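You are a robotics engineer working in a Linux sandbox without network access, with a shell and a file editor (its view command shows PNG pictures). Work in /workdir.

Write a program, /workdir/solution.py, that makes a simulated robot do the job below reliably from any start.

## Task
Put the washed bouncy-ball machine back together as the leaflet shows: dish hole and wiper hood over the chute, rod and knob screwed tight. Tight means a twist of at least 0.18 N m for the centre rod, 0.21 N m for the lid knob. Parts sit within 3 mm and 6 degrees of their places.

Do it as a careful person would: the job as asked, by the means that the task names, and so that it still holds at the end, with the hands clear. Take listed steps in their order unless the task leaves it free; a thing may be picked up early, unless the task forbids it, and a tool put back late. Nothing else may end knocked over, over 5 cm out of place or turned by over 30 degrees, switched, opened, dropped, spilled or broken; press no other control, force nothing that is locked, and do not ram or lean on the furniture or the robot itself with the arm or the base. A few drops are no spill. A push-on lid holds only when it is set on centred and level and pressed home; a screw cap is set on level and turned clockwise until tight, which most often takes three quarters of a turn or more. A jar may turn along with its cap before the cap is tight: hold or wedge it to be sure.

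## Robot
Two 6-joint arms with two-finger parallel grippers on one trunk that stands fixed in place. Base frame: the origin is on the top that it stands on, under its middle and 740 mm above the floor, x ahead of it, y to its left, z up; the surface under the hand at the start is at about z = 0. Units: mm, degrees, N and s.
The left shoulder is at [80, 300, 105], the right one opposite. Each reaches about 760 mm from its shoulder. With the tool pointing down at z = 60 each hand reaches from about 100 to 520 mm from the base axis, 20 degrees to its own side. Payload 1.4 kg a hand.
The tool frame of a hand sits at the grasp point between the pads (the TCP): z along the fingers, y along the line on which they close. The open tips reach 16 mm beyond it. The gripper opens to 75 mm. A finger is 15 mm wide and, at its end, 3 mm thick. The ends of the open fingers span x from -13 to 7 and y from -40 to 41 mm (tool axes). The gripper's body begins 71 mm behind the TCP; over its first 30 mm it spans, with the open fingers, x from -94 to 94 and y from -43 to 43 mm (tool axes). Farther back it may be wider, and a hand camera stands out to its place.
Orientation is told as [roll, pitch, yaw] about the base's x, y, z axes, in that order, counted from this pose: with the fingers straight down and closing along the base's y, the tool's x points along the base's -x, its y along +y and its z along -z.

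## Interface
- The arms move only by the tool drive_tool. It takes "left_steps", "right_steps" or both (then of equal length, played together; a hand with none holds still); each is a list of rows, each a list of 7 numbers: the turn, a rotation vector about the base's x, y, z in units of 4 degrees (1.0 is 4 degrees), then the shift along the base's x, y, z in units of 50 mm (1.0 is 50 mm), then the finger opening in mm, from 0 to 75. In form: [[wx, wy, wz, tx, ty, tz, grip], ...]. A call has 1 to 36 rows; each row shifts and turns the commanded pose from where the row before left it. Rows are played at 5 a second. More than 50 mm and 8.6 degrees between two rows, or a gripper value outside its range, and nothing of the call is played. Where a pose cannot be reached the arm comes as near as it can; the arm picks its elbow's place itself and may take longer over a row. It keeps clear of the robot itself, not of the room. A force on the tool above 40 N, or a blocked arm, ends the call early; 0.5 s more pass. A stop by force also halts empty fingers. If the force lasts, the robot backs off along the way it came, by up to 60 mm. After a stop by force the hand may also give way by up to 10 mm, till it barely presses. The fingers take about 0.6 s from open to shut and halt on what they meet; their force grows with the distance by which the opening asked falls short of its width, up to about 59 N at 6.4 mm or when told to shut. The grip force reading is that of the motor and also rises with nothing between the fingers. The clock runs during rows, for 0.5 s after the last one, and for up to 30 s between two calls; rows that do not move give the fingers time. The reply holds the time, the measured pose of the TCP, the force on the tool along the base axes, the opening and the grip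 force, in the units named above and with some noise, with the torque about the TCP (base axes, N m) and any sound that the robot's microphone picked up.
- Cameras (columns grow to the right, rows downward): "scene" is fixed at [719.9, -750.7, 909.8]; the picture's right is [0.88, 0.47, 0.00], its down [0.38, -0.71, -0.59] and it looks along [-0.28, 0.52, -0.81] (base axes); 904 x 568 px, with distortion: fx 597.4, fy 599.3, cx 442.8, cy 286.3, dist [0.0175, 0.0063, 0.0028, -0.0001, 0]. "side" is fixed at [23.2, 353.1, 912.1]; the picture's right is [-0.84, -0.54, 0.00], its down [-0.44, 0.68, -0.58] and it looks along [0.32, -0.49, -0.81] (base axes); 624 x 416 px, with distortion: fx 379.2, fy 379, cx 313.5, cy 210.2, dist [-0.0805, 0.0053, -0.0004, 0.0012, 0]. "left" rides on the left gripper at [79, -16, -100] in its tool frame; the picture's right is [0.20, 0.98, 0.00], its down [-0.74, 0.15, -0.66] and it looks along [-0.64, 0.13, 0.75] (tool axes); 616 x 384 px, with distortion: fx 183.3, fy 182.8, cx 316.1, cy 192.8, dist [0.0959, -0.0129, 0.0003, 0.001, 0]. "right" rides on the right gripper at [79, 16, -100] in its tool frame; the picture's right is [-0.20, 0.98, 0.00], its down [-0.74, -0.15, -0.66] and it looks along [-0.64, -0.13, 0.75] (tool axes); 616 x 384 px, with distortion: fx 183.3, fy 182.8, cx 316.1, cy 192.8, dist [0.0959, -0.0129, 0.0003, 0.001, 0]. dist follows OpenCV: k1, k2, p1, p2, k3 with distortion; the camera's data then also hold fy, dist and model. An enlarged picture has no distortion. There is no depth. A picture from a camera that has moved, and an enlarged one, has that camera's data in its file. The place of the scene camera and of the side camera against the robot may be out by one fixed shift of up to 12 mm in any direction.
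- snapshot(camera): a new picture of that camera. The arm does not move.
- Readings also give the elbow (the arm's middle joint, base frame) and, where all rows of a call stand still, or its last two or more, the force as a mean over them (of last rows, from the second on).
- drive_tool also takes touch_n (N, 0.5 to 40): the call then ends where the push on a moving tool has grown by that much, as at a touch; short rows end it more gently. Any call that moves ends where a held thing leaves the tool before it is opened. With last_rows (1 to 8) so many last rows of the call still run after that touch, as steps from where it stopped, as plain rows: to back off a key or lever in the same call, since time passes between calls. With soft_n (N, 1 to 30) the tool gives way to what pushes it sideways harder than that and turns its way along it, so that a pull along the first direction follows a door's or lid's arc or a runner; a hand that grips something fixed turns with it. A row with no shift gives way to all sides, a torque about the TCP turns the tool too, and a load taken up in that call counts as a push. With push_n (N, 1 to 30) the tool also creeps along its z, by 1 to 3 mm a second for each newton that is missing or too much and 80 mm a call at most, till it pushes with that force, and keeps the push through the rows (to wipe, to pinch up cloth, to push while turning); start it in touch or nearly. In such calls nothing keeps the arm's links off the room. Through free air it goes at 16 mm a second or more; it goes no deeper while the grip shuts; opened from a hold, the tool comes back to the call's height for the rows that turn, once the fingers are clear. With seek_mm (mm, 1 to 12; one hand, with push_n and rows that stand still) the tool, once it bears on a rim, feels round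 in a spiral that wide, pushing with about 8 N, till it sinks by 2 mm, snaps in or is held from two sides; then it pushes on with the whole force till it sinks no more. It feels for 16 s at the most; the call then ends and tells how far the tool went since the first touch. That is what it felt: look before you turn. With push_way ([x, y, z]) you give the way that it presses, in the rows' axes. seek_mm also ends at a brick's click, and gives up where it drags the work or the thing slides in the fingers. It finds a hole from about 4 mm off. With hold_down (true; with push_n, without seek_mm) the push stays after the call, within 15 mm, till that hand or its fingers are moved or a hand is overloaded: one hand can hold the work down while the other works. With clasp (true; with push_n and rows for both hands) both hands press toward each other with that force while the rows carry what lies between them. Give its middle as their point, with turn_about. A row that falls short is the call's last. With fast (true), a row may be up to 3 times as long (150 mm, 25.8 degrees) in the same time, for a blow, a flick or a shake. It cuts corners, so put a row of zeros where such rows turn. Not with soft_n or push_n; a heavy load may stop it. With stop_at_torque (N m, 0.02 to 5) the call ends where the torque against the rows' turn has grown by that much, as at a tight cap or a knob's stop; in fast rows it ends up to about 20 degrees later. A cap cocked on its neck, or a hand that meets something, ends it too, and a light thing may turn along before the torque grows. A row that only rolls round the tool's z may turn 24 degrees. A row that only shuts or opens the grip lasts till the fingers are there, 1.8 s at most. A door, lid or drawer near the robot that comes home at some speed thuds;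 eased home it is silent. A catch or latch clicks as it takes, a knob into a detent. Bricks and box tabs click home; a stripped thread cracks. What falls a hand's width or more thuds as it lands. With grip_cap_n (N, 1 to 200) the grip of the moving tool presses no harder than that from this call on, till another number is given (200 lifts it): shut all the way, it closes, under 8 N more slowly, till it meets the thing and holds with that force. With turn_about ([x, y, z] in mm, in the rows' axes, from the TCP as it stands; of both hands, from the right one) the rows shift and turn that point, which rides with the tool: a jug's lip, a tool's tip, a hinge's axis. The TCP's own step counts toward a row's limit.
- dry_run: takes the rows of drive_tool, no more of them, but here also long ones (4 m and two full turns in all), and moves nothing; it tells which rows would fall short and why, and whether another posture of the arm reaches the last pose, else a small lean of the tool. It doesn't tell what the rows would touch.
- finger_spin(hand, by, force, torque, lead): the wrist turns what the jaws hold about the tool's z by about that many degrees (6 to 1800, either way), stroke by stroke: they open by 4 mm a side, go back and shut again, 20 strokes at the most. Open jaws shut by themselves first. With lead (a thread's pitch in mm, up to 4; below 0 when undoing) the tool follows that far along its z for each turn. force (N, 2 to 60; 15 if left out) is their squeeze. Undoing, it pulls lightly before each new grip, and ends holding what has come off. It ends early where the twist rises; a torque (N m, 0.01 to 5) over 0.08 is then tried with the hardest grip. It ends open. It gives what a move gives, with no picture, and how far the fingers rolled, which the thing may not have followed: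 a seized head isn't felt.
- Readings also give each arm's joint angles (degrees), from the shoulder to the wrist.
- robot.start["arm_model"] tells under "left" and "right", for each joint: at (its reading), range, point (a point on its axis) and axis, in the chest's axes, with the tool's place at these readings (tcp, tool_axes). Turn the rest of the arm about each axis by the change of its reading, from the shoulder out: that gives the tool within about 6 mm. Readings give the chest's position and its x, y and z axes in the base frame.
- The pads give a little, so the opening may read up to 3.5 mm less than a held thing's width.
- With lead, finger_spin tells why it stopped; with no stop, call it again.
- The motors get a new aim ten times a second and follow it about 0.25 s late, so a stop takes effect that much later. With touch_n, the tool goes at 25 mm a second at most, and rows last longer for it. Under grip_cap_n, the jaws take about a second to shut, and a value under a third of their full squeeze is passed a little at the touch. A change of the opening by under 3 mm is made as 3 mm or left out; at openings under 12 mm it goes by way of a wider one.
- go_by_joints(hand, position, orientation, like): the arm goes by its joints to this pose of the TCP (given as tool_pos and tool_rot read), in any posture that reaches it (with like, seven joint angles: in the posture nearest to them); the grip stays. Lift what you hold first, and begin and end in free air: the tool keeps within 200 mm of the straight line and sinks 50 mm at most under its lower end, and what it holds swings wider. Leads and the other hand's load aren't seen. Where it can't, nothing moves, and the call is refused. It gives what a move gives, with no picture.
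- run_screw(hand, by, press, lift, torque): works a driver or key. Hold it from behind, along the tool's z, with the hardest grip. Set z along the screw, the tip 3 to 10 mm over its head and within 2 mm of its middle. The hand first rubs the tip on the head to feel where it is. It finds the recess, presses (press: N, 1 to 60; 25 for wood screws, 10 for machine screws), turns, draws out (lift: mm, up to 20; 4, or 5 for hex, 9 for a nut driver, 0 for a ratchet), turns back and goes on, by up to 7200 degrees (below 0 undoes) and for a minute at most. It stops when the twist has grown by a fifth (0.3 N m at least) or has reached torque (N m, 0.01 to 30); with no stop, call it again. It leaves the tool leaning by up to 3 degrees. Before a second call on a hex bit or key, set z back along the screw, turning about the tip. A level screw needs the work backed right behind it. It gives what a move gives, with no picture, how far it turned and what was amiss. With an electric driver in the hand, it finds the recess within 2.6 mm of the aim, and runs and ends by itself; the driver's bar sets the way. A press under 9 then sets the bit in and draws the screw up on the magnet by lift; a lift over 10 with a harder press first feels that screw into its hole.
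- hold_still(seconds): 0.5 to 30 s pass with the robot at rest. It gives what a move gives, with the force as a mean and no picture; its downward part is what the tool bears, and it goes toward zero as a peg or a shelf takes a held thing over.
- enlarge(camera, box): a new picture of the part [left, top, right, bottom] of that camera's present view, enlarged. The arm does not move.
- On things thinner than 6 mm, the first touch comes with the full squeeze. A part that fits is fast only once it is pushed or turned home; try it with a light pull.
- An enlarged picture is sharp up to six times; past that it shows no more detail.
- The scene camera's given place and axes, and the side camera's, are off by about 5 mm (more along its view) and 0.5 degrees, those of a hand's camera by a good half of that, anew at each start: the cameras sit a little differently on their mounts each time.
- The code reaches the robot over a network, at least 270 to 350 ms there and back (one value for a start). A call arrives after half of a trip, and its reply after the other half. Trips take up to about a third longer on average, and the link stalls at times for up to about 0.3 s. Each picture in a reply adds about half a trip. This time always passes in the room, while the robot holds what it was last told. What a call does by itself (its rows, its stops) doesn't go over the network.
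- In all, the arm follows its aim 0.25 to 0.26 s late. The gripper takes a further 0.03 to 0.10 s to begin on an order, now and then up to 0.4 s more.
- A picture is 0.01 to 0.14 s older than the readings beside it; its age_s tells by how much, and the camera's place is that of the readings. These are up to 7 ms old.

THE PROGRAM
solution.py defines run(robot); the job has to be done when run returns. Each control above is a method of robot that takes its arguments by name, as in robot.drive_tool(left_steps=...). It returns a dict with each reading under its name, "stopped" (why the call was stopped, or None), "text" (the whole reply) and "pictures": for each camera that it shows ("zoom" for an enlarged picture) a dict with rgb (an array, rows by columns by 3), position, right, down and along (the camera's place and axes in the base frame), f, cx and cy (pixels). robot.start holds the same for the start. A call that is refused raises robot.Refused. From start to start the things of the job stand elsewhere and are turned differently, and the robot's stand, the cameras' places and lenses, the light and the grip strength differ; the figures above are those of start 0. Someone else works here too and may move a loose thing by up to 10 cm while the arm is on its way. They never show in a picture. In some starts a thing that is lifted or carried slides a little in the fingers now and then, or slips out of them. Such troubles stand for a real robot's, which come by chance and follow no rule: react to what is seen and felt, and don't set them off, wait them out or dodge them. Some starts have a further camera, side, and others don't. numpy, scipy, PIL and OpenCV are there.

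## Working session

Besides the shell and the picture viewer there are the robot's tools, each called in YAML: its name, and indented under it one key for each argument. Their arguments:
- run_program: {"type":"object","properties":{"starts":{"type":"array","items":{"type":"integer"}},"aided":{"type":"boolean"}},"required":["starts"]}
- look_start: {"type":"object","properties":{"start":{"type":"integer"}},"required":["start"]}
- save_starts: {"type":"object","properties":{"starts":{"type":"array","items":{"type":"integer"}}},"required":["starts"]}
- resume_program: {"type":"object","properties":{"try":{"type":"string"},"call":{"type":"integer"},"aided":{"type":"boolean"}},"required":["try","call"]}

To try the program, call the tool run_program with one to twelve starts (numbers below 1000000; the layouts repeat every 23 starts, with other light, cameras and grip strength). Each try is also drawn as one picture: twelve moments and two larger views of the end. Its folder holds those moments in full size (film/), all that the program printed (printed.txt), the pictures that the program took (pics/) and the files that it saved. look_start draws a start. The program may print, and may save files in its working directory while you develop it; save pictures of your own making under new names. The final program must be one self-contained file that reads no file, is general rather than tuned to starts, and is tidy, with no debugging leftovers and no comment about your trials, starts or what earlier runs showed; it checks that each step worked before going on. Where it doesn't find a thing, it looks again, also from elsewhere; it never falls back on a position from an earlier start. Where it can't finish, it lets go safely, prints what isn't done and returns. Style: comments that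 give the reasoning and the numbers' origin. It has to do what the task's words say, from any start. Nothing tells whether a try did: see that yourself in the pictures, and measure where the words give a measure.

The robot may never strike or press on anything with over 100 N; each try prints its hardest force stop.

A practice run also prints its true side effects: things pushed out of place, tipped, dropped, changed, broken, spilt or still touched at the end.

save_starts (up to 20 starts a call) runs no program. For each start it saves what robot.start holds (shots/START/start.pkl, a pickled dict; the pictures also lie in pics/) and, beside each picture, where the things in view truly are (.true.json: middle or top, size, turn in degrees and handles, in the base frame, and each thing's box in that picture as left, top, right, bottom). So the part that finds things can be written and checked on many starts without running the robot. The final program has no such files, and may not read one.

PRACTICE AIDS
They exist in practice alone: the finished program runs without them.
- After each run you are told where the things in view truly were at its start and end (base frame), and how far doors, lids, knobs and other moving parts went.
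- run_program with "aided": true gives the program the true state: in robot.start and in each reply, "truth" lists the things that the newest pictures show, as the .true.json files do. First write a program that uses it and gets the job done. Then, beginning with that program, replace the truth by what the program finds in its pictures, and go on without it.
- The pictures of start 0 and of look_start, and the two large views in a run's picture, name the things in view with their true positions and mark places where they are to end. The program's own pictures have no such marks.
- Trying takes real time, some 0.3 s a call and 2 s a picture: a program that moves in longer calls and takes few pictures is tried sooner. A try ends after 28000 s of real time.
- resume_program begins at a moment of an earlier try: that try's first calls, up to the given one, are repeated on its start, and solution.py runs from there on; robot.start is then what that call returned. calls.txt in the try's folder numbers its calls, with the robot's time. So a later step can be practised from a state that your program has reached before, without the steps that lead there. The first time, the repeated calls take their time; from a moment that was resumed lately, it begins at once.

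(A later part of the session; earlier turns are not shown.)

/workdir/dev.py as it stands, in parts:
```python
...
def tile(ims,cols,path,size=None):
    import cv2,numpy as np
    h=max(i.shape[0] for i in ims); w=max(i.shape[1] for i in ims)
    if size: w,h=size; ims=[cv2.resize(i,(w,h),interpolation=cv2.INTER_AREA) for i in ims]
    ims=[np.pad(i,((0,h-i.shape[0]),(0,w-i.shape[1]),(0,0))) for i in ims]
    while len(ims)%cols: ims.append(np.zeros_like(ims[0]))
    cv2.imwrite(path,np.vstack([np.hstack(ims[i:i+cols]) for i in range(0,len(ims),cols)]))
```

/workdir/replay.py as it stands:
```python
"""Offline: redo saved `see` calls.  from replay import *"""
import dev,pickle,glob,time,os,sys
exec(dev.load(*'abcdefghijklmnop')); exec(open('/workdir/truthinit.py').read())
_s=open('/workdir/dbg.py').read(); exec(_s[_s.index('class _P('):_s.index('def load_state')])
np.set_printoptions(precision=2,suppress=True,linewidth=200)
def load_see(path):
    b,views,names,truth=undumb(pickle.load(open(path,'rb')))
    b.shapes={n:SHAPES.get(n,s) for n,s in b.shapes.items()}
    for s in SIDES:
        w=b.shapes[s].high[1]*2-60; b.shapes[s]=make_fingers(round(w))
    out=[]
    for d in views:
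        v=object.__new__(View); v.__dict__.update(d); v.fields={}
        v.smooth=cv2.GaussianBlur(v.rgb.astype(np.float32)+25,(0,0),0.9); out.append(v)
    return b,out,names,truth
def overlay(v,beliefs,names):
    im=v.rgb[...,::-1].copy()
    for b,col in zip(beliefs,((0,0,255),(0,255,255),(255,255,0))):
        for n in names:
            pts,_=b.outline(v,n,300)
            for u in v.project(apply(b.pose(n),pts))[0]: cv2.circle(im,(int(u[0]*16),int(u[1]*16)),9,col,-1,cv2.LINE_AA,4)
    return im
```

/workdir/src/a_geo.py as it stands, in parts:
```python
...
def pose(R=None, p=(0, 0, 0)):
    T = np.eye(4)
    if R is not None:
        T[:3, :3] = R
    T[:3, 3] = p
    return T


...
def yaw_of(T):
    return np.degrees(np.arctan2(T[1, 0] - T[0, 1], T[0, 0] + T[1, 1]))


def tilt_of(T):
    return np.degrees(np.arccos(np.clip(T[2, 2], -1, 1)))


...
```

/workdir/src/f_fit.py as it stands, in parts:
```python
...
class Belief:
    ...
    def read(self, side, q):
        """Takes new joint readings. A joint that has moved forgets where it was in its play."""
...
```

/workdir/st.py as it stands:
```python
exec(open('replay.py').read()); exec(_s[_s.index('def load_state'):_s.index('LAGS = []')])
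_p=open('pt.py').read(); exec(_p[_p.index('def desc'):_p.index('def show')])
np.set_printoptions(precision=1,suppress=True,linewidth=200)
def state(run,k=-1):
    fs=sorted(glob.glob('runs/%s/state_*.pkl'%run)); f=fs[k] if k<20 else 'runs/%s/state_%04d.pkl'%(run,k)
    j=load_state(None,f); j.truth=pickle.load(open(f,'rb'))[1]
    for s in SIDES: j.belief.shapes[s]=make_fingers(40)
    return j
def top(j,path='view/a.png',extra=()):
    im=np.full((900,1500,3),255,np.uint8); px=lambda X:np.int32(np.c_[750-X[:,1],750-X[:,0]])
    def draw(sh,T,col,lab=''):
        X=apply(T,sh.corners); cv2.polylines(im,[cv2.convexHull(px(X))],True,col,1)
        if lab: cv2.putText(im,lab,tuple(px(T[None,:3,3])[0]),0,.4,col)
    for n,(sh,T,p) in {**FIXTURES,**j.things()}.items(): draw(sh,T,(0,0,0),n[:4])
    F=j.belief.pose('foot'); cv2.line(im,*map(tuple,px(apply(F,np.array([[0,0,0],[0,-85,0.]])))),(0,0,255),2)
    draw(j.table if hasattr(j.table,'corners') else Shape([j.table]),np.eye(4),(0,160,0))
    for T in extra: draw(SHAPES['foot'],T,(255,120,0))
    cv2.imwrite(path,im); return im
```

```bash
cd /workdir; sed -n 226,262p runs/026_start121/log.txt | cut -c1-260; cat sheet2.py; ls runs/026_start121/ runs/026_start121/o | tr '\n' ' ' | cut -c1-1500; cat > /tmp/t.py <<'E'
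exec(open('st.py').read())
for k in (219,227,241):
    j=state('026_start121',k); T=j.belief.pose('mechanism'); print(k,T[:3,3],yaw_of(T),tilt_of(T), j.belief.pose('foot')[:3,3], yaw_of(j.belief.pose('foot')))
top(j)
E
python3 - < /tmp/t.py
```

```text
>> next_leg #219
<< next_leg <<run_path>.Leg object at 0x7f40939ffd10>
== LEG #219 mechanism right g 45 lean 36 low 39 w 12.1 cost 1.0 seat 0s
  #220 t522 driv l n6  [273.8, 135.9, 199.4] F [0.9, 3.4, -1.9] M [-0.05, 0.08, -0.08] w 13.3  
  #221 t527 driv l n20  [179.3, 472.5, 396.0] F [1.3, 0.1, -1.0] M [0.02, 0.01, 0.06] w 13.3  
>> pick #221 mechanism
>> approach #221 right  mechanism
  #222 t535 driv r n34  [516.2, -115.9, 119.0] F [-3.8, -1.5, -0.8] M [-0.02, 0.0, -0.06] w 30.6  
 see #223 right 0.4s mech!! 0.39/412  
>> find #223 right mechanism
 see #224 right 1.0s knob 0.76/199 ; foot 0.74/221; body 0.83/524; wipe 0.73/75; whee 0.93/56; dish 0.46/53; jar 0.57/339; leaf 0.54/153 
>> spot #223-227 right 5s missing [] | found mech 
!! TROUBLE in approach: Moved('mechanism')
== state 0227 at call 227
>> next_leg #227
<< next_leg <<run_path>.Leg object at 0x7f40939ffc50>
== LEG #227 mechanism left g 37 lean 60 low 39 w 12.1 cost 2.9 seat 0s
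  #228 t550 driv r n34  [179.1, -469.9, 395.2] F [1.5, 1.1, 3.5] M [0.07, 0.03, -0.06] w 30.6  
>> pick #228 mechanism
>> approach #228 left  mechanism
  #229 t556 driv l n23  [559.9, 623.9, 92.6] F [-1.6, -0.6, -0.5] M [-0.04, 0.02, 0.04] w 30.4  
 see #230 left 0.2s mech!! 0.16/303  
>> find #230 left mechanism
 see #231 left 0.2s dish? 0.00/0 ; jar 0.75/468 
>> spot #230-234 left 2s missing ['mech'] | found 
 see #235 scene 0.6s lid 0.83/610 ; whee 0.85/634; rod 0.89/176; wipe 0.54/310; foot 0.60/221; cup 0.75/43; chut 0.61/209; body 0.73/498; dish 0.72/132; knob 0.80/53; glob 0.61/969; jar 0.74/383; leaf 0.82/727 
>> spot #234-238 scene 3s missing ['mech'] | found 
 see #239 side 0.6s lid 0.79/614 ; rod 0.76/253; whee 0.65/632; dish 0.64/278; wipe 0.64/290; foot 0.52/182; cup 0.80/40; chut 0.57/202; body 0.45/416; glob 0.70/1000; jar 0.55/541; leaf 0.83/729 
>> spot #238-241 side 3s missing [] | found mech 
!! TROUBLE in approach: Moved('mechanism')
== state 0241 at call 241
>> next_leg #241
!! TROUBLE in next_leg: Stuck('no grasp reaches both the mechanism and its seat')
>> clear_off #241
  #242 t576 driv l n23  [183.2, 469.4, 393.1] F [1.0, 0.2, -0.2] M [-0.02, -0.03, -0.03] w 30.4  
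import sys,dev,cv2
# usage: python3 sheet2.py cols run:n,n,n ...
ims=[]
for a in sys.argv[2:]:
    r,ns=a.split(':')
    for n in ns.split(','):
        im=cv2.imread('/workdir/runs/%s/o/%04d.jpg'%(r.replace('_','_start'),int(n))); im=cv2.resize(im,(616,384)); cv2.putText(im,r+' '+n,(4,16),0,.55,(255,255,255),2); ims.append(im)
dev.tile(ims,int(sys.argv[1]),'/workdir/view/a.png')
runs/026_start121/: calls.txt film film.png lags.pkl log.txt o pics printed.txt solution.py state_0075.pkl state_0112.pkl state_0147.pkl state_0172.pkl state_0219.pkl state_0227.pkl state_0241.pkl v  runs/026_start121/o: 0005.jpg 0006.jpg 0007.jpg 0032.jpg 0048.jpg 0054.jpg 0058.jpg 0066.jpg 0071.jpg 0075.jpg 0079.jpg 0080.jpg 0082.jpg 0084.jpg 0086.jpg 0089.jpg 0093.jpg 0094.jpg 0096.jpg 0099.jpg 0101.jpg 0107.jpg 0112.jpg 0114.jpg 0115.jpg 0117.jpg 0119.jpg 0121.jpg 0124.jpg 0128.jpg 0129.jpg 0131.jpg 0134.jpg 0136.jpg 0142.jpg 0147.jpg 0149.jpg 0150.jpg 0152.jpg 0154.jpg 0157.jpg 0160.jpg 0162.jpg 0172.jpg 0175.jpg 0176.jpg 0178.jpg 0180.jpg 0182.jpg 0184.jpg 0187.jpg 0191.jpg 0192.jpg 0194.jpg 0197.jpg 0199.jpg 0201.jpg 0207.jpg 0214.jpg 0219.jpg 0223.jpg 0224.jpg 0230.jpg 0231.jpg 0235.jpg 0239.jpg 
219 [ 513.5 -101.7    0.1] -95.60970449136444 0.04095318514120802 [317.2  61.8  -0.2] -86.6544040136649
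227 [612.5 644.    0.1] -5.564635318618613 0.02733958575175023 [317.1  61.6  -0.5] -86.63106182741204
241 [ 21.3 -11.3   0. ] -26.805913654492443 0.0016916005369081548 [318.8  60.9  -0.1] -86.76279366922648
```

View /workdir/view/a.png

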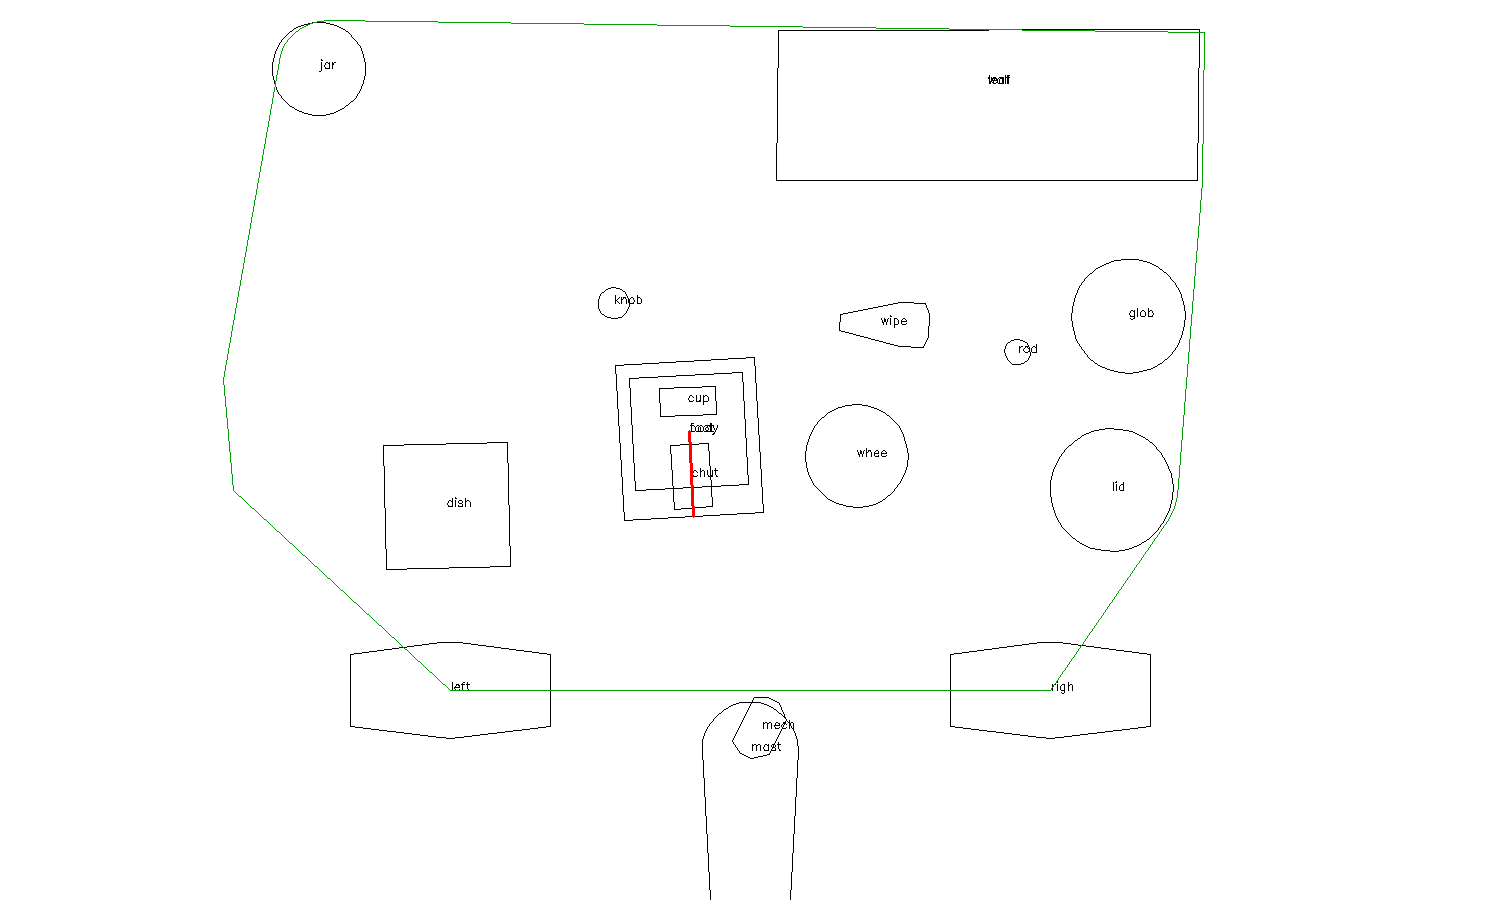

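```bash
cd /workdir; ls runs/026_start121/pics | grep -E "^2[234]" | grep png | tr '\n' ' '; cat > /tmp/t.py <<'E'
import cv2, glob, dev
r='runs/026_start121/'
ims=[cv2.imread(r+'o/0048.jpg'),cv2.imread(r+'o/0223.jpg')]
for f in sorted(glob.glob(r+'pics/22[4-7]*.png'))+sorted(glob.glob(r+'pics/23[5-8]*.png'))+sorted(glob.glob(r+'pics/24[0-1]*.png')):
    im=cv2.imread(f); cv2.putText(im,f[-14:],(4,16),0,.55,(255,255,255),2); ims.append(im)
dev.tile([cv2.resize(i,(616,384)) for i in ims],3,'view/a.png')
E
python3 - < /tmp/t.py
```

```text
220_zoom.png 222_zoom.png 225_zoom.png 230_zoom.png 231_zoom.png 233_zoom.png 237_zoom.png 239_zoom.png 241_zoom.png 247_zoom.png 
```

View /workdir/view/a.png

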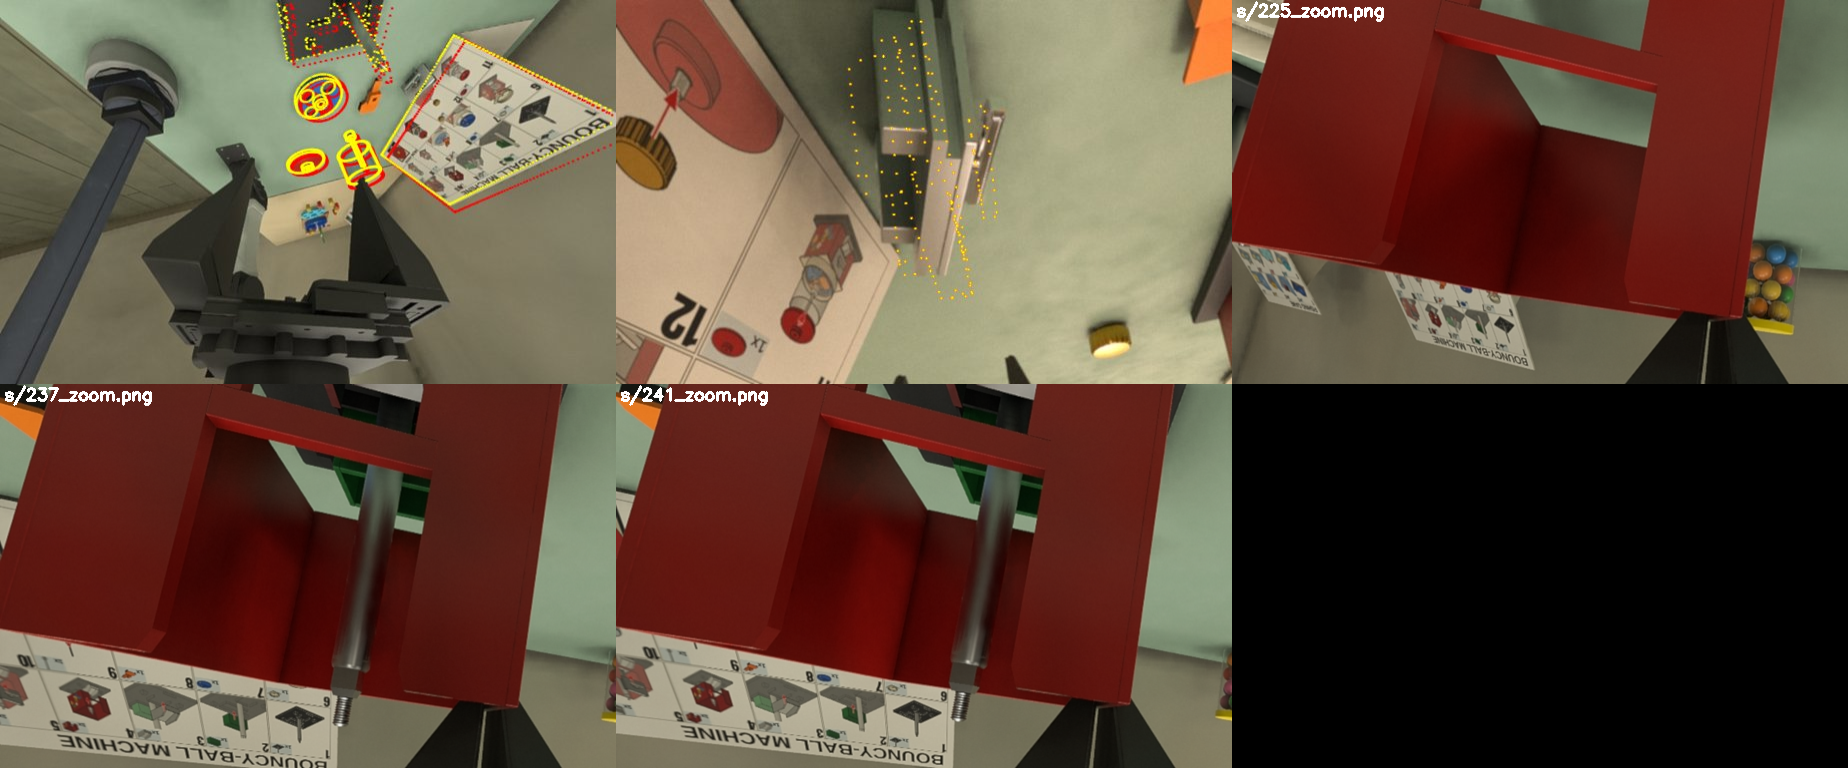

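```bash
cd /workdir; grep -n -E "== LEG|!! TROUBLE|>> find|>> spot" runs/026_start117/log.txt | cut -c1-200; awk '/== LEG #7[0-9] cup|== LEG #[0-9]+ cup/{f=1} f{print} /== LEG.*chute/{exit}' runs/026_start117/log.txt | cut -c1-220 | head -70
```

```text
9:>> spot #6-22 scene 19s missing ['leaf', 'lid', 'wipe'] | found whee ; jar ; body ; foot ; dish ; cup ; knob ; glob ; mech ; chut ; rod 
11:>> spot #22-25 side 5s missing ['lid'] | found leaf ; wipe 
15:>> spot #27-29 left 4s missing [] | found lid 
21:>> spot #33-34 right 7s missing [] | found 
26:>> spot #37-38 left 4s missing [] | found 
31:>> spot #41-42 right 3s missing [] | found 
36:== LEG #42 cup left g 109 lean 36 low 22 w 27.8 cost 8.8 [276. 216. 120.] 53s
77:== LEG #75 cup left g 70 lean -30 low 24 w 56 cost 3.7 seat 1s
104:!! TROUBLE in insert: Trouble('the left hand was stopped: stopped in row 12 (left hand): the force on the tool passed its limit at 40 N (the readings are from after the stop); the commanded pose i
115:== LEG #100 cup left g 70 lean -30 low 24 w 56 cost 5.6 seat 2s
182:== LEG #133 chute left g 95 lean 36 low 6 w 64 cost 8.7 [384. 372. -30.] 1s
237:== LEG #161 chute left g 49 lean 36 low 21 w 38 cost 1.3 seat 0s
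344:== LEG #217 body left g 42 lean 44 low 76 w 3.4 cost 1.3 seat 0s
438:== LEG #267 mechanism left g 32 lean 20 low 39 w 12.1 cost 0.5 seat 0s
448:!! TROUBLE in pick: Trouble('lost sight of the mechanism')
455:>> find #274 left mechanism
457:>> spot #274-277 left 4s missing [] | found mech 
462:== LEG #278 mechanism left g 33 lean 28 low 39 w 12.1 cost 0.8 seat 0s
548:== LEG #321 dish left g 0 lean 0 low 13 w 9.1 cost 5.5 [240. 204.   0.] 1s
553:!! TROUBLE in approach: Trouble('the left arm was stopped on its way: out of reach')
562:== LEG #325 dish left g 1 lean 10 low 13 w 9.1 cost 5.4 [432. 264.   0.] 1s
622:== LEG #356 dish left g 87 lean 28 low 13 w 9.1 cost 1.2 seat 0s
721:== LEG #407 wheel left g 203 lean 36 low 14 w 28 cost 1.2 seat 0s
813:== LEG #455 wiper right g 2 lean 0 low 11 w 26 cost 6.6 [ 372. -228.    0.] 1s
871:== LEG #485 wiper right g 47 lean 36 low 15 w 26 cost 2.5 seat 0s
960:== LEG #532 rod right g 11 lean 36 low 25 w 8 cost 1.5 seat 0s
1033:== LEG #570 rod left g 3 lean 52 low 5 w 26 cost 2.8 sweep 120 0s
1576:== LEG #869 globe right g 6 lean 52 low 82 w 4 cost 1.7 seat 0s
1656:== LEG #910 lid right g 8 lean 44 low 20.5 w 36 cost 1.3 seat 0s
1742:== LEG #954 knob right g 8 lean 44 low 7 w 31.4 cost 1.7 seat 0s
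1805:== LEG #985 knob left g 10 lean 60 low 7 w 31.4 cost 1.8 sweep 90 0s
== LEG #42 cup left g 109 lean 36 low 22 w 27.8 cost 8.8 [276. 216. 120.] 53s
  #43 t155 driv r n6  [271.9, -159.7, 289.4] F [-0.7, -0.1, 1.8] M [-0.02, 0.0, 0.0] w 75.1  
  #44 t160 driv r n18  [178.9, -470.4, 395.7] F [-1.4, -2.6, 3.3] M [0.12, -0.05, 0.05] w 75.1  
>> pick #44 cup
>> approach #44 left  cup
  #45 t166 driv l n27  [450.0, 125.3, 201.9] F [1.2, 1.1, 0.3] M [-0.01, -0.01, -0.01] w 46.1  
 see #46 left 0.2s cup 0.82/571  
 see #47 left 0.4s  
  #48 t171 driv l n9  [485.4, 98.5, 75.2] F [2.2, -0.3, 0.1] M [0.02, 0.0, 0.03] w 46.1  
 see #49 left 0.2s cup 0.77/570  
  #50 t175 driv l n12  [484.6, 97.2, 80.8] F [-1.8, 1.3, -0.2] M [0.06, 0.02, 0.03] w 46.1  
 see #51 left 0.2s cup 0.84/570  
  #52 t179 driv l n12  [485.8, 97.6, 42.5] F [-0.6, 0.8, 0.0] M [0.03, -0.05, 0.03] w 46.1  
 see #53 left 0.3s cup 0.90/526  
  #54 t183 driv l n10  [487.9, 98.4, 42.8] F [0.4, 0.2, 1.1] M [-0.01, 0.0, -0.02] w 46.1  
 see #55 left 0.3s cup 0.89/523  
  #56 t186 driv l n10  [485.8, 101.3, 38.9] F [0.4, -1.1, 1.1] M [0.01, -0.02, 0.02] w 46.1  
 see #57 left 0.2s cup 0.87/492  
  #58 t189 driv l n3  [486.4, 101.0, 38.9] F [1.4, -0.1, 1.5] M [0.06, 0.08, 0.03] w 27.0  
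  #59 t192 driv l n12  [484.9, 101.5, 70.5] F [0.3, 0.0, -2.4] M [0.01, -0.03, -0.01] w 27.0  
 see #60 left 0.6s cup 0.85/428  
>> put_down #60 cup
>> approach #60 left  
  #61 t197 driv l n11  [484.6, 103.4, 215.4] F [-8.9, 2.7, -7.3] M [-0.03, -0.04, 0.01] w 27.0  
  #62 t204 driv l n31  [200.6, 242.0, 140.4] F [0.6, -1.0, 0.4] M [0.0, 0.0, 0.03] w 27.0  
 see #63 left 0.6s mech 0.45/65 
  #64 t208 driv l n9  [273.3, 214.1, 81.0] F [0.0, 1.2, 0.6] M [-0.03, 0.0, -0.01] w 27.0  
 see #65 left 0.4s cup 0.86/416  
  #66 t212 driv l n11  [275.8, 214.0, 53.1] F [0.1, -1.0, 0.8] M [0.01, 0.03, 0.04] w 27.0  
  #67 t213 driv l n3  [274.0, 213.5, 49.2] F [1.0, 0.9, 0.6] M [-0.01, 0.01, -0.04] w 27.0  
  #68 t215 driv l n3  [274.6, 213.8, 45.0] F [-0.2, -0.1, -0.4] M [0.02, 0.0, 0.01] w 27.0  
  #69 t216 driv l n3  [275.3, 212.8, 41.3] F [0.1, 1.8, 0.4] M [-0.02, 0.04, -0.07] w 27.0  
  #70 t218 driv l n3  [276.0, 213.2, 39.4] F [-1.2, 0.4, 3.2] M [0.13, 0.17, -0.02] w 27.0  
  #71 t219 driv l n3  [278.7, 212.2, 39.4] F [-2.1, 1.1, 7.6] M [0.25, 0.29, 0.02] w 27.0  
  #72 t221 driv l n4  [279.4, 212.2, 40.0] F [-0.4, 0.3, 1.0] M [0.01, 0.0, 0.04] w 27.0  
  #73 t223 driv l n3  [278.8, 212.2, 39.8] F [1.5, -0.9, 1.3] M [0.03, 0.01, 0.0] w 46.1  
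  #74 t226 driv l n10  [277.1, 213.4, 76.5] F [-0.4, -1.0, -1.5] M [0.0, -0.03, 0.02] w 46.1  
 see #75 left 0.2s cup 0.84/570  
== state 0075 at call 75
>> next_leg #75
<< next_leg <<run_path>.Leg object at 0x7fb03f58fbb0>
== LEG #75 cup left g 70 lean -30 low 24 w 56 cost 3.7 seat 1s
>> pick #75 cup
>> approach #75 left  cup
  #76 t230 driv l n8  [276.5, 213.8, 198.5] F [-3.3, -0.3, -5.7] M [0.01, -0.09, -0.04] w 74.0  
  #77 t237 driv l n32  [271.6, 202.6, 196.4] F [0.7, 0.4, 0.3] M [0.01, -0.04, 0.0] w 74.0  
 see #78 left 0.2s cup 0.84/212  
 see #79 left 0.3s  
  #80 t241 driv l n8  [271.2, 200.0, 77.6] F [0.5, -0.4, 0.9] M [-0.02, 0.04, 0.01] w 74.0  
 see #81 left 0.2s cup 0.85/212  
  #82 t245 driv l n10  [270.8, 202.2, 76.9] F [-0.5, -0.2, 0.5] M [-0.02, 0.03, 0.05] w 74.0  
 see #83 left 0.1s cup 0.83/212  
  #84 t248 driv l n11  [271.9, 204.8, 37.6] F [-1.0, -0.9, 0.2] M [0.01, 0.03, 0.02] w 74.0  
 see #85 left 0.2s cup 0.85/218  
  #86 t251 driv l n3  [272.6, 205.3, 37.3] F [0.2, 0.6, 0.3] M [-0.08, 0.02, 0.0] w 55.1  
  #87 t254 driv l n12  [273.5, 207.2, 75.4] F [0.2, -3.6, -0.9] M [-0.01, -0.05, 0.01] w 55.1  
 see #88 left 0.3s cup 0.79/206  
>> insert #88 cup
>> approach #88 left  foot
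  #89 t259 driv l n15  [273.0, 208.1, 213.9] F [0.9, 0.0, -1.7] M [-0.01, 0.01, 0.02] w 55.1  
  #90 t263 driv l n15  [299.1, -11.4, 222.7] F [-0.1, 0.9, 0.0] M [0.01, -0.01, 0.06] w 55.1  
 see #91 left 0.5s foot 0.68/315  
 see #92 left 0.2s  
  #93 t274 driv l n26  [301.4, -20.0, 95.8] F [-1.3, 2.0, 3.2] M [-0.13, 0.1, -0.11] w 55.1  
 see #94 left 0.6s cup 0.79/206 ; foot 0.73/117 
  #95 t277 driv l n5  [302.4, -19.1, 95.1] F [-1.5, 1.0, 6.8] M [0.08, 0.19, -0.02] w 55.1  
  #96 t280 driv l n13  [303.5, -19.6, 90.6] F [0.3, -3.3, -0.5] M [0.02, -0.05, 0.04] w 55.1 stopped in row 12 (left hand): the force on the tool passed its limit at 40 N (the readings are from after the stop); the comma
     TEXT stops so far: 1, the hardest at 40 N | stopped in row 12 (left hand): the force on the tool passed its limit at 40 N (the readings are from after the stop); the commanded pose is now the measured one
!! TROUBLE in insert: Trouble('the left hand was stopped: stopped in row 12 (left hand): the force on the tool passed its limit at 40 N (the readings are from after the stop); the commanded pose is now the measured one')
>> recover #96 cup
```

```bash
cd /workdir; sed -n 105,182p runs/026_start117/log.txt | cut -c1-200; python3 sheet2.py 2 026_117:94,99,105,107; cat src/g_room*
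```

```text
>> recover #96 cup
  #97 t282 driv l n5  [302.3, -19.1, 91.7] F [-1.0, 0.4, -0.8] M [-0.03, -0.02, -0.01] w 55.1  
     TEXT stops so far: 1, the hardest at 40 N
  #98 t290 driv l n25  [302.2, -15.8, 233.2] F [0.4, 0.6, -1.1] M [0.04, -0.02, 0.01] w 55.1  
     TEXT stops so far: 1, the hardest at 40 N
 see #99 left 0.7s cup 0.84/206  
 see #100 left 0.4s foot 0.71/303  
== state 0100 at call 100
>> next_leg #100
<< next_leg <<run_path>.Leg object at 0x7fb04170ef30>
== LEG #100 cup left g 70 lean -30 low 24 w 56 cost 5.6 seat 2s
>> insert #100 cup
>> approach #100 left  foot
  #101 t296 driv l n5  [298.3, -14.8, 237.8] F [0.5, -2.3, 1.4] M [0.02, 0.01, -0.04] w 55.1  
     TEXT stops so far: 1, the hardest at 40 N
 see #102 left 0.4s foot 0.70/269  
 see #103 left 0.4s  
  #104 t303 driv l n19  [295.8, -17.2, 85.8] F [0.1, -0.7, 0.2] M [0.07, 0.0, 0.0] w 55.1  
     TEXT stops so far: 1, the hardest at 40 N
 see #105 left 0.4s cup 0.79/205 ; foot 0.48/160 
  #106 t306 driv l n4  [297.4, -14.2, 79.2] F [-1.4, -0.4, 1.0] M [-0.04, -0.12, 0.05] w 55.1  
     TEXT stops so far: 1, the hardest at 40 N
  #107 t308 driv l n10  [297.6, -15.5, 66.8] F [-2.3, -1.4, 2.3] M [0.1, -0.12, 0.03] w 55.1  
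     TEXT stops so far: 1, the hardest at 40 N
 see #108 left 0.4s cup 0.80/205 ; foot 0.66/185 
  #109 t312 driv l n9  [297.2, -13.6, 61.5] F [-2.7, -2.3, 2.6] M [0.12, -0.14, 0.02] w 55.1  
     TEXT stops so far: 1, the hardest at 40 N
 see #110 left 0.4s cup 0.79/205 ; foot 0.70/206 
  #111 t316 driv l n11  [296.5, -13.3, 60.8] F [-3.0, 0.0, 2.2] M [0.06, 0.01, -0.06] w 55.1  
     TEXT stops so far: 1, the hardest at 40 N
 see #112 left 0.4s cup 0.79/205 ; foot 0.76/216 
  #113 t320 driv l n11  [297.1, -13.4, 59.9] F [-3.3, -2.9, 2.0] M [0.06, -0.09, 0.02] w 55.1  
     TEXT stops so far: 1, the hardest at 40 N
 see #114 left 0.5s cup 0.79/205 ; foot 0.75/210 
  #115 t324 driv l n11  [297.0, -12.9, 60.5] F [-4.2, -0.2, 1.7] M [0.03, -0.09, -0.07] w 55.1  
     TEXT stops so far: 1, the hardest at 40 N
 see #116 left 0.5s cup 0.79/204 ; foot 0.76/212 
  #117 t328 driv l n11  [297.6, -12.6, 60.7] F [-5.1, -1.2, 1.8] M [0.06, -0.14, -0.08] w 55.1  
     TEXT stops so far: 1, the hardest at 40 N
 see #118 left 0.4s cup 0.79/205 ; foot 0.75/209 
  #119 t331 driv l n3  [298.9, -13.4, 60.9] F [-7.4, 2.7, 1.2] M [-0.07, -0.29, -0.04] w 55.1  
     TEXT stops so far: 1, the hardest at 40 N
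  #120 t332 driv l n3  [299.2, -13.5, 60.7] F [-6.0, -1.0, 5.0] M [-0.01, -0.2, -0.05] w 55.1  
     TEXT stops so far: 1, the hardest at 40 N
>> sway #120 cup   
  #121 t338 driv l n28  [298.5, -13.1, 57.2] F [-4.3, -3.0, 1.6] M [0.12, -0.24, 0.08] w 55.1  
     TEXT stops so far: 1, the hardest at 40 N
  #122 t340 driv l n3  [299.2, -13.2, 57.4] F [-5.9, -1.7, 2.6] M [0.02, -0.17, -0.07] w 55.1  
     TEXT stops so far: 1, the hardest at 40 N
  #123 t341 driv l n3  [299.3, -13.5, 56.9] F [-5.7, -0.1, 4.8] M [0.04, -0.18, -0.09] w 55.1  
     TEXT stops so far: 1, the hardest at 40 N
>> sway #123 cup   
  #124 t348 driv l n28  [299.0, -13.5, 52.7] F [-5.7, -2.6, 0.8] M [0.01, -0.46, 0.0] w 55.1  
     TEXT stops so far: 1, the hardest at 40 N
  #125 t349 driv l n3  [299.4, -13.6, 52.6] F [-5.9, 0.6, 3.2] M [-0.04, -0.17, -0.03] w 55.1  
     TEXT stops so far: 1, the hardest at 40 N
  #126 t351 driv l n3  [299.8, -14.0, 51.7] F [-4.9, -0.2, 2.6] M [0.15, -0.07, -0.02] w 55.1  
     TEXT stops so far: 1, the hardest at 40 N
>> sway #126 cup   
  #127 t357 driv l n28  [298.9, -13.4, 50.5] F [-5.0, -1.1, 3.8] M [0.07, -0.27, 0.05] w 55.1  
     TEXT stops so far: 1, the hardest at 40 N
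 see #128 left 0.4s cup 0.80/206 ; foot 0.72/197 
   cup 
>> release #128 cup
  #129 t360 driv l n4  [299.7, -13.5, 51.3] F [-3.5, -1.9, 3.6] M [0.08, 0.24, -0.05] w 55.1  
     TEXT stops so far: 1, the hardest at 40 N
  #130 t361 driv l n3  [300.7, -13.4, 51.1] F [-3.5, -1.0, 1.7] M [0.01, -0.18, -0.02] w 63.2  
     TEXT stops so far: 1, the hardest at 40 N
  #131 t364 driv l n10  [300.8, -9.1, 80.5] F [-2.8, 0.4, -3.1] M [-0.06, -0.3, -0.02] w 63.2  
     TEXT stops so far: 1, the hardest at 40 N
  #132 t367 driv l n8  [309.2, -10.9, 206.5] F [-0.3, -0.6, -1.7] M [-0.08, 0.07, -0.04] w 63.2  
     TEXT stops so far: 1, the hardest at 40 N
 see #133 left 0.2s foot 0.62/468 ; cup 0.97/302 
   cup 
== state 0133 at call 133
>> next_leg #133
<< next_leg <<run_path>.Leg object at 0x7fb03ea2e350>
== LEG #133 chute left g 95 lean 36 low 6 w 64 cost 8.7 [384. 372. -30.] 1s


# ---------------------------------------------------------------- keeping clear
# The robot is taken as balls (x, y, z, radius), sized from enlarged pictures of it.

def ball_row(a, b, radius, count):
    return np.c_[np.linspace(a, b, count), np.full(count, float(radius))]


def finger_balls():
    """One finger, its gripping face at y = 0. Rows: z, x of the slanted back edge, thickness."""
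    rows = ((14, -6, 3.5), (10.5, -9.5, 4), (7, -13, 4.5), (3, -17, 5), (-2, -22, 6), (-7, -27, 7), (-13, -33, 9),
            (-20, -41, 11), (-29, -51, 15), (-40, -64, 20), (-54, -94, 23))
    return np.vstack([ball_row((7.5 - t / 2, t / 2, z), (back + t / 2, t / 2, z), 0.55 * t,
                               int((7.5 - back - t) / (0.85 * t)) + 2) for z, back, t in rows])


FINGER = finger_balls()
LINK_BALLS = {
    1: ball_row((0, 0, 0), (0, 0, 264), 43, 9),
    2: np.vstack([ball_row((-10, 0, 10), (-50, 0, 50), 50, 2), ball_row((-60, 0, 90), (-60, 0, 245), 38, 5)]),
    3: np.array([[-35.0, 0, 30, 38], [-65, 0, 74, 44]]),
    4: ball_row((0, 0, -5), (0, 0, 20), 35, 2),
}
CAMERA_Y = {"left": -17.0, "right": 17.0}


@functools.lru_cache(500)
def hand_balls(side, width):
    palm = [ball_row((-80, y, -74), (-13, y, -74), 14, 5) for y in (-30, -10, 10, 30)]
    y = CAMERA_Y[side]
    bulk = np.vstack(palm + [ball_row((-44, 0, -98), (-44, 0, -130), 31, 3), [[-82, 0, -95, 19]],
                             ball_row((-8, 0.3 * y, -120), (70, y, -113), 6.5, 10), [[86, y, -109, 16]]])
    # Only the fingers are known to the millimetre.
    return np.vstack([(FINGER + [0, width / 2, 0, 0]) * [1, s, 1, 1] for s in (1, -1)] + [bulk + [0, 0, 0, 2]])


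def cover(shape, gap=14.0):
    """Small balls all over a shape's surface."""
    if not hasattr(shape, "balls"):
        grid = np.stack(np.meshgrid(*[np.linspace(a, b, int((b - a) / 4) + 2)
                                      for a, b in zip(shape.low, shape.high)]), -1).reshape(-1, 3)
        pts = np.vstack([shape.pts, grid[np.abs(shape.distance(grid)) < 2]])
        pts = pts[np.unique(np.floor(pts / gap), axis=0, return_index=True)[1]]
        shape.balls = np.c_[pts, np.full(len(pts), 3.0)]
    return shape.balls


def carried(T, balls):
    """Balls moved by poses (..., 4, 4)."""
    centres = balls[:, :3] @ np.swapaxes(T[..., :3, :3], -1, -2) + T[..., None, :3, 3]
    return np.concatenate([centres, np.broadcast_to(balls[:, 3:], centres.shape[:-1] + (1,))], -1)


def gap_to(shape, T, balls, enough=40.0):
    """Least distance from each set of balls (..., n, 4) to a shape; exact only below enough."""
    rows = balls.reshape(-1, 4).T
    X = T[:3, :3].T @ (rows[:3] - T[:3, 3:])
    d = np.maximum(X - shape.high[:, None], shape.low[:, None] - X).max(0) - rows[3]
    near = np.flatnonzero(d < enough)
    if len(near):
        d[near] = shape.distance(X[:, near].T) - rows[3, near]
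    return d.reshape(balls.shape[:-1]).min(-1)


def gap_between(a, b):
    d = np.sqrt(sum((a[..., :, None, k] - b[..., None, :, k]) ** 2 for k in range(3)))
    return (d - a[..., :, None, 3] - b[..., None, :, 3]).min((-1, -2))


@functools.lru_cache(None)
def wide_hand(side):
    """The hand as the robot's own check against itself takes it, mapped out with dry runs."""
    return np.array([[80, CAMERA_Y[side], -120, 20], [-53, 0, -97, 78]]
                    + [b for s in (1, -1) for b in ([-3, 41 * s, -11, 16], [-10, 32 * s, -68, 36])], float)


def arm_balls(side, frames):
    return np.concatenate([carried(frames[k], b) for k, b in {**LINK_BALLS, 6: wide_hand(side)}.items()], -2)


@functools.lru_cache(None)
def pillar(radius, top):
    return Shape([Lathe([(0, 0), (radius, 0), (radius, top), (0, top)])])


PILLAR = 48  # mm of radius
# The camera mast stands on the base's origin and leans back; each arm stands on a short pillar and a plate.
FIXTURES = {"mast": (Shape(pillar(PILLAR, 110).solids + [box(-400, 25, -28, 28, 0, 900)]), np.eye(4), 5),
            **{side + " base": (Shape(pillar(PILLAR, 140).solids + [box(-36, 36, -100, 100, 0, 65)]), flat(*BASE[side][:2]), 3)
               for side in SIDES}}
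TRUNK = np.vstack([ball_row((-21, 0, 0), (-21, 0, 600), 15, 20)] + [ball_row(b * [1, 1, 0], b + 4 * UP, 57, 4) for b in BASE.values()])


class Space:
    """Where one arm may be, given the things in the room, its grip and what it carries."""

    def __init__(self, linkage, things, width, other=None, load=None):
        """things: {name: (shape, pose, extra distance)}; other: the other arm's balls; load: (shape, pose in hand)."""
        self.linkage, self.side, self.frames, self.things = linkage, linkage.side, linkage.frames, {**FIXTURES, **things}
        self.hand, self.other, self.load = hand_balls(self.side, width), other, load
        corners = [(apply(T, shape.corners), pad) for shape, T, pad in self.things.values()]
        self.boxes = np.array([(X.min(0) - pad, X.max(0) + pad) for X, pad in corners])
        if load is not None:
            self.hand = np.vstack([self.hand, carried(load[1], cover(load[0]))])

    def gap(self, q, enough=40.0):
        """Least distance to anything, for joint angles (..., 6)."""
        q = np.atleast_2d(q)
        frames = self.frames(q)
        hand = carried(frames[6], self.hand)
        links = {k: carried(frames[k], b) for k, b in LINK_BALLS.items()}
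        wrist = np.concatenate([hand, links[3], links[4]], -2)
        whole = np.concatenate([wrist, links[1], links[2]], -2)
        # With the wrist right over the first joint, the arm would whip round.
        d = np.minimum((wrist[..., 2] - wrist[..., 3]).min(-1), ((frames[4] - frames[0])[:, :3, 3] * frames[0][:, :3, 0]).sum(-1) - 45)
        # Only the balls that come near a thing's box at all are measured against it.
        low, high = (whole[..., :3] - whole[..., 3:]).min(0).T, (whole[..., :3] + whole[..., 3:]).max(0).T
        near = ((low < self.boxes[:, 1, :, None] + enough) & (high > self.boxes[:, 0, :, None] - enough)).all(1)
        for (name, (shape, T, pad)), balls in zip(self.things.items(), near):
            if name == self.side + " base" or name.endswith(" zone"):
                balls[wrist.shape[1]:] = False
            if balls.any():
                d = np.minimum(d, gap_to(shape, T, whole[:, balls], enough + pad) - pad)
        wide = carried(frames[6], wide_hand(self.side))
        d = np.minimum(d, np.minimum(gap_between(wide, links[1]), gap_between(wide, TRUNK)) - 3)
        if self.other is not None:
            outer = np.concatenate([hand[:, 2 * len(FINGER)::2], arm_balls(self.side, frames)], -2)
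            d = np.minimum(d, gap_between(outer, self.other) - 5)
        return d

    def free_line(self, a, b, margin):
        """Is the straight way in joint angles free? margin(q) is the distance to be kept at q."""
        sweep = np.abs(b - a) @ [9, 9, 7, 4.5, 3.5, 2.5]  # mm that a degree of each joint moves the hand, at most
        q = np.linspace(a, b, int(sweep / 14) + 2)
        for part in (q[2::5], q):
            if len(part) and (self.gap(part) < margin(part)).any():
                return False
            if self.load is not None and ((self.frames(part)[6] @ self.load[1])[:, 2, 2] < self.upright).any():
                return False
        return True

    def level_way(self, start, end):
        """Joint angles that carry the load quite level from over one place on the table to over another, or None."""
        a, b = start[:2, 3], end[:2, 3]
        yaw, turn = yaw_of(start), wrap(yaw_of(end) - yaw_of(start))
        for z, turn, straight in itertools.product((LIFT, 70, 100, 130), (turn, turn - np.copysign(360, turn)), (0, 0.4, 0.8)):
            corners = np.array([(*a, LIFT, yaw), (*a, z, yaw), (*a + straight * (b - a), z, yaw),
                                (*b, z, yaw + turn), (*b, LIFT, yaw + turn)])
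            way = np.array([flat(*c + t * (d - c)) for c, d in zip(corners, corners[1:]) for t in ease(int(norm(d - c) / 4) + 2)])
            q, room = self.linkage.joints(way @ inv(self.load[1]))
            if room.min() > 2 and np.abs(np.diff(q, axis=0)).max() < 15:
                # Near either end the way may be as tight as that end is.
                gap = self.gap(q, 10)
                ends = [gap[k] - 1.5 + 0.1 * np.linalg.norm(way[:, :2, 3] - way[k, :2, 3], axis=1) for k in (0, -1)]
                if (gap > np.minimum(6, np.min(ends, 0))).all():
                    return q
        return None

    def route(self, a, b, rng, keep=25.0):
        """Joint angles of the corners of a free way from a to b, or None."""
        ends = np.array([a, b])
        end_gap, end_at = self.gap(ends), self.frames(ends)[6][:, :3, 3]
        if self.load is not None:
            self.upright = min(0.8, (self.frames(ends)[6] @ self.load[1])[:, 2, 2].min() - 0.05)

        def margin(q):
            # Near either end the way may be as tight as that end is.
            far = np.linalg.norm(self.frames(q)[6][:, None, :3, 3] - end_at, axis=-1)
            return np.minimum(keep, (np.minimum(0.8 * end_gap, end_gap - 1) + 0.12 * far).min(-1))

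        if self.free_line(a, b, margin):
            return [a, b]
        # Two trees of free lines, grown from the ends toward samples round the straight way, till they meet.
        length = lambda d: np.abs(d) @ [1, 1, 0.8, 0.5, 0.4, 0.25]
        low, high = JOINT_RANGE[self.side]
        trees = [[[a]], [[b]]]
        for wide in np.repeat([12, 25, 45], 2):
            via = a + rng.uniform(-0.1, 1.1, (150, 1)) * (b - a) + rng.normal(size=(150, 6)) * wide * [0.7, 1, 1, 1, 0.8, 0.8]
            via = np.clip(via, low + [4, 50, 35, 4, 4, 4], high - 4)
            via = via[self.gap(via) > keep + 5]
            for v in sorted(via, key=lambda v: length(v - a) + length(v - b))[:25]:
                ways = []
                for tree in trees:
                    tries = sorted(tree[1:], key=lambda way: length(way[-1] - v))[:1]
                    way = next((way for way in tree[:1] + tries if self.free_line(way[-1], v, margin)), None)
                    if way is not None:
                        tree.append(way + [v])
                        ways.append(way)
                if len(ways) == 2:
                    return ways[0] + [v] + ways[1][::-1]
        return None[ WARN:0@0.021] global loadsave.cpp:275 findDecoder imread_('/workdir/runs/026_start117/o/0107.jpg'): can't open/read file: check file path/integrity
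Traceback (most recent call last):
  File "/workdir/sheet2.py", line 7, in <module>
    im=cv2.imread('/workdir/runs/%s/o/%04d.jpg'%(r.replace('_','_start'),int(n))); im=cv2.resize(im,(616,384)); cv2.putText(im,r+' '+n,(4,16),0,.55,(255,255,255),2); ims.append(im)
                                                                                      ~~~~~~~~~~^^^^^^^^^^^^^^
cv2.error: OpenCV(4.12.0) /io/opencv/modules/imgproc/src/resize.cpp:4208: error: (-215:Assertion failed) !ssize.empty() in function 'resize'
```

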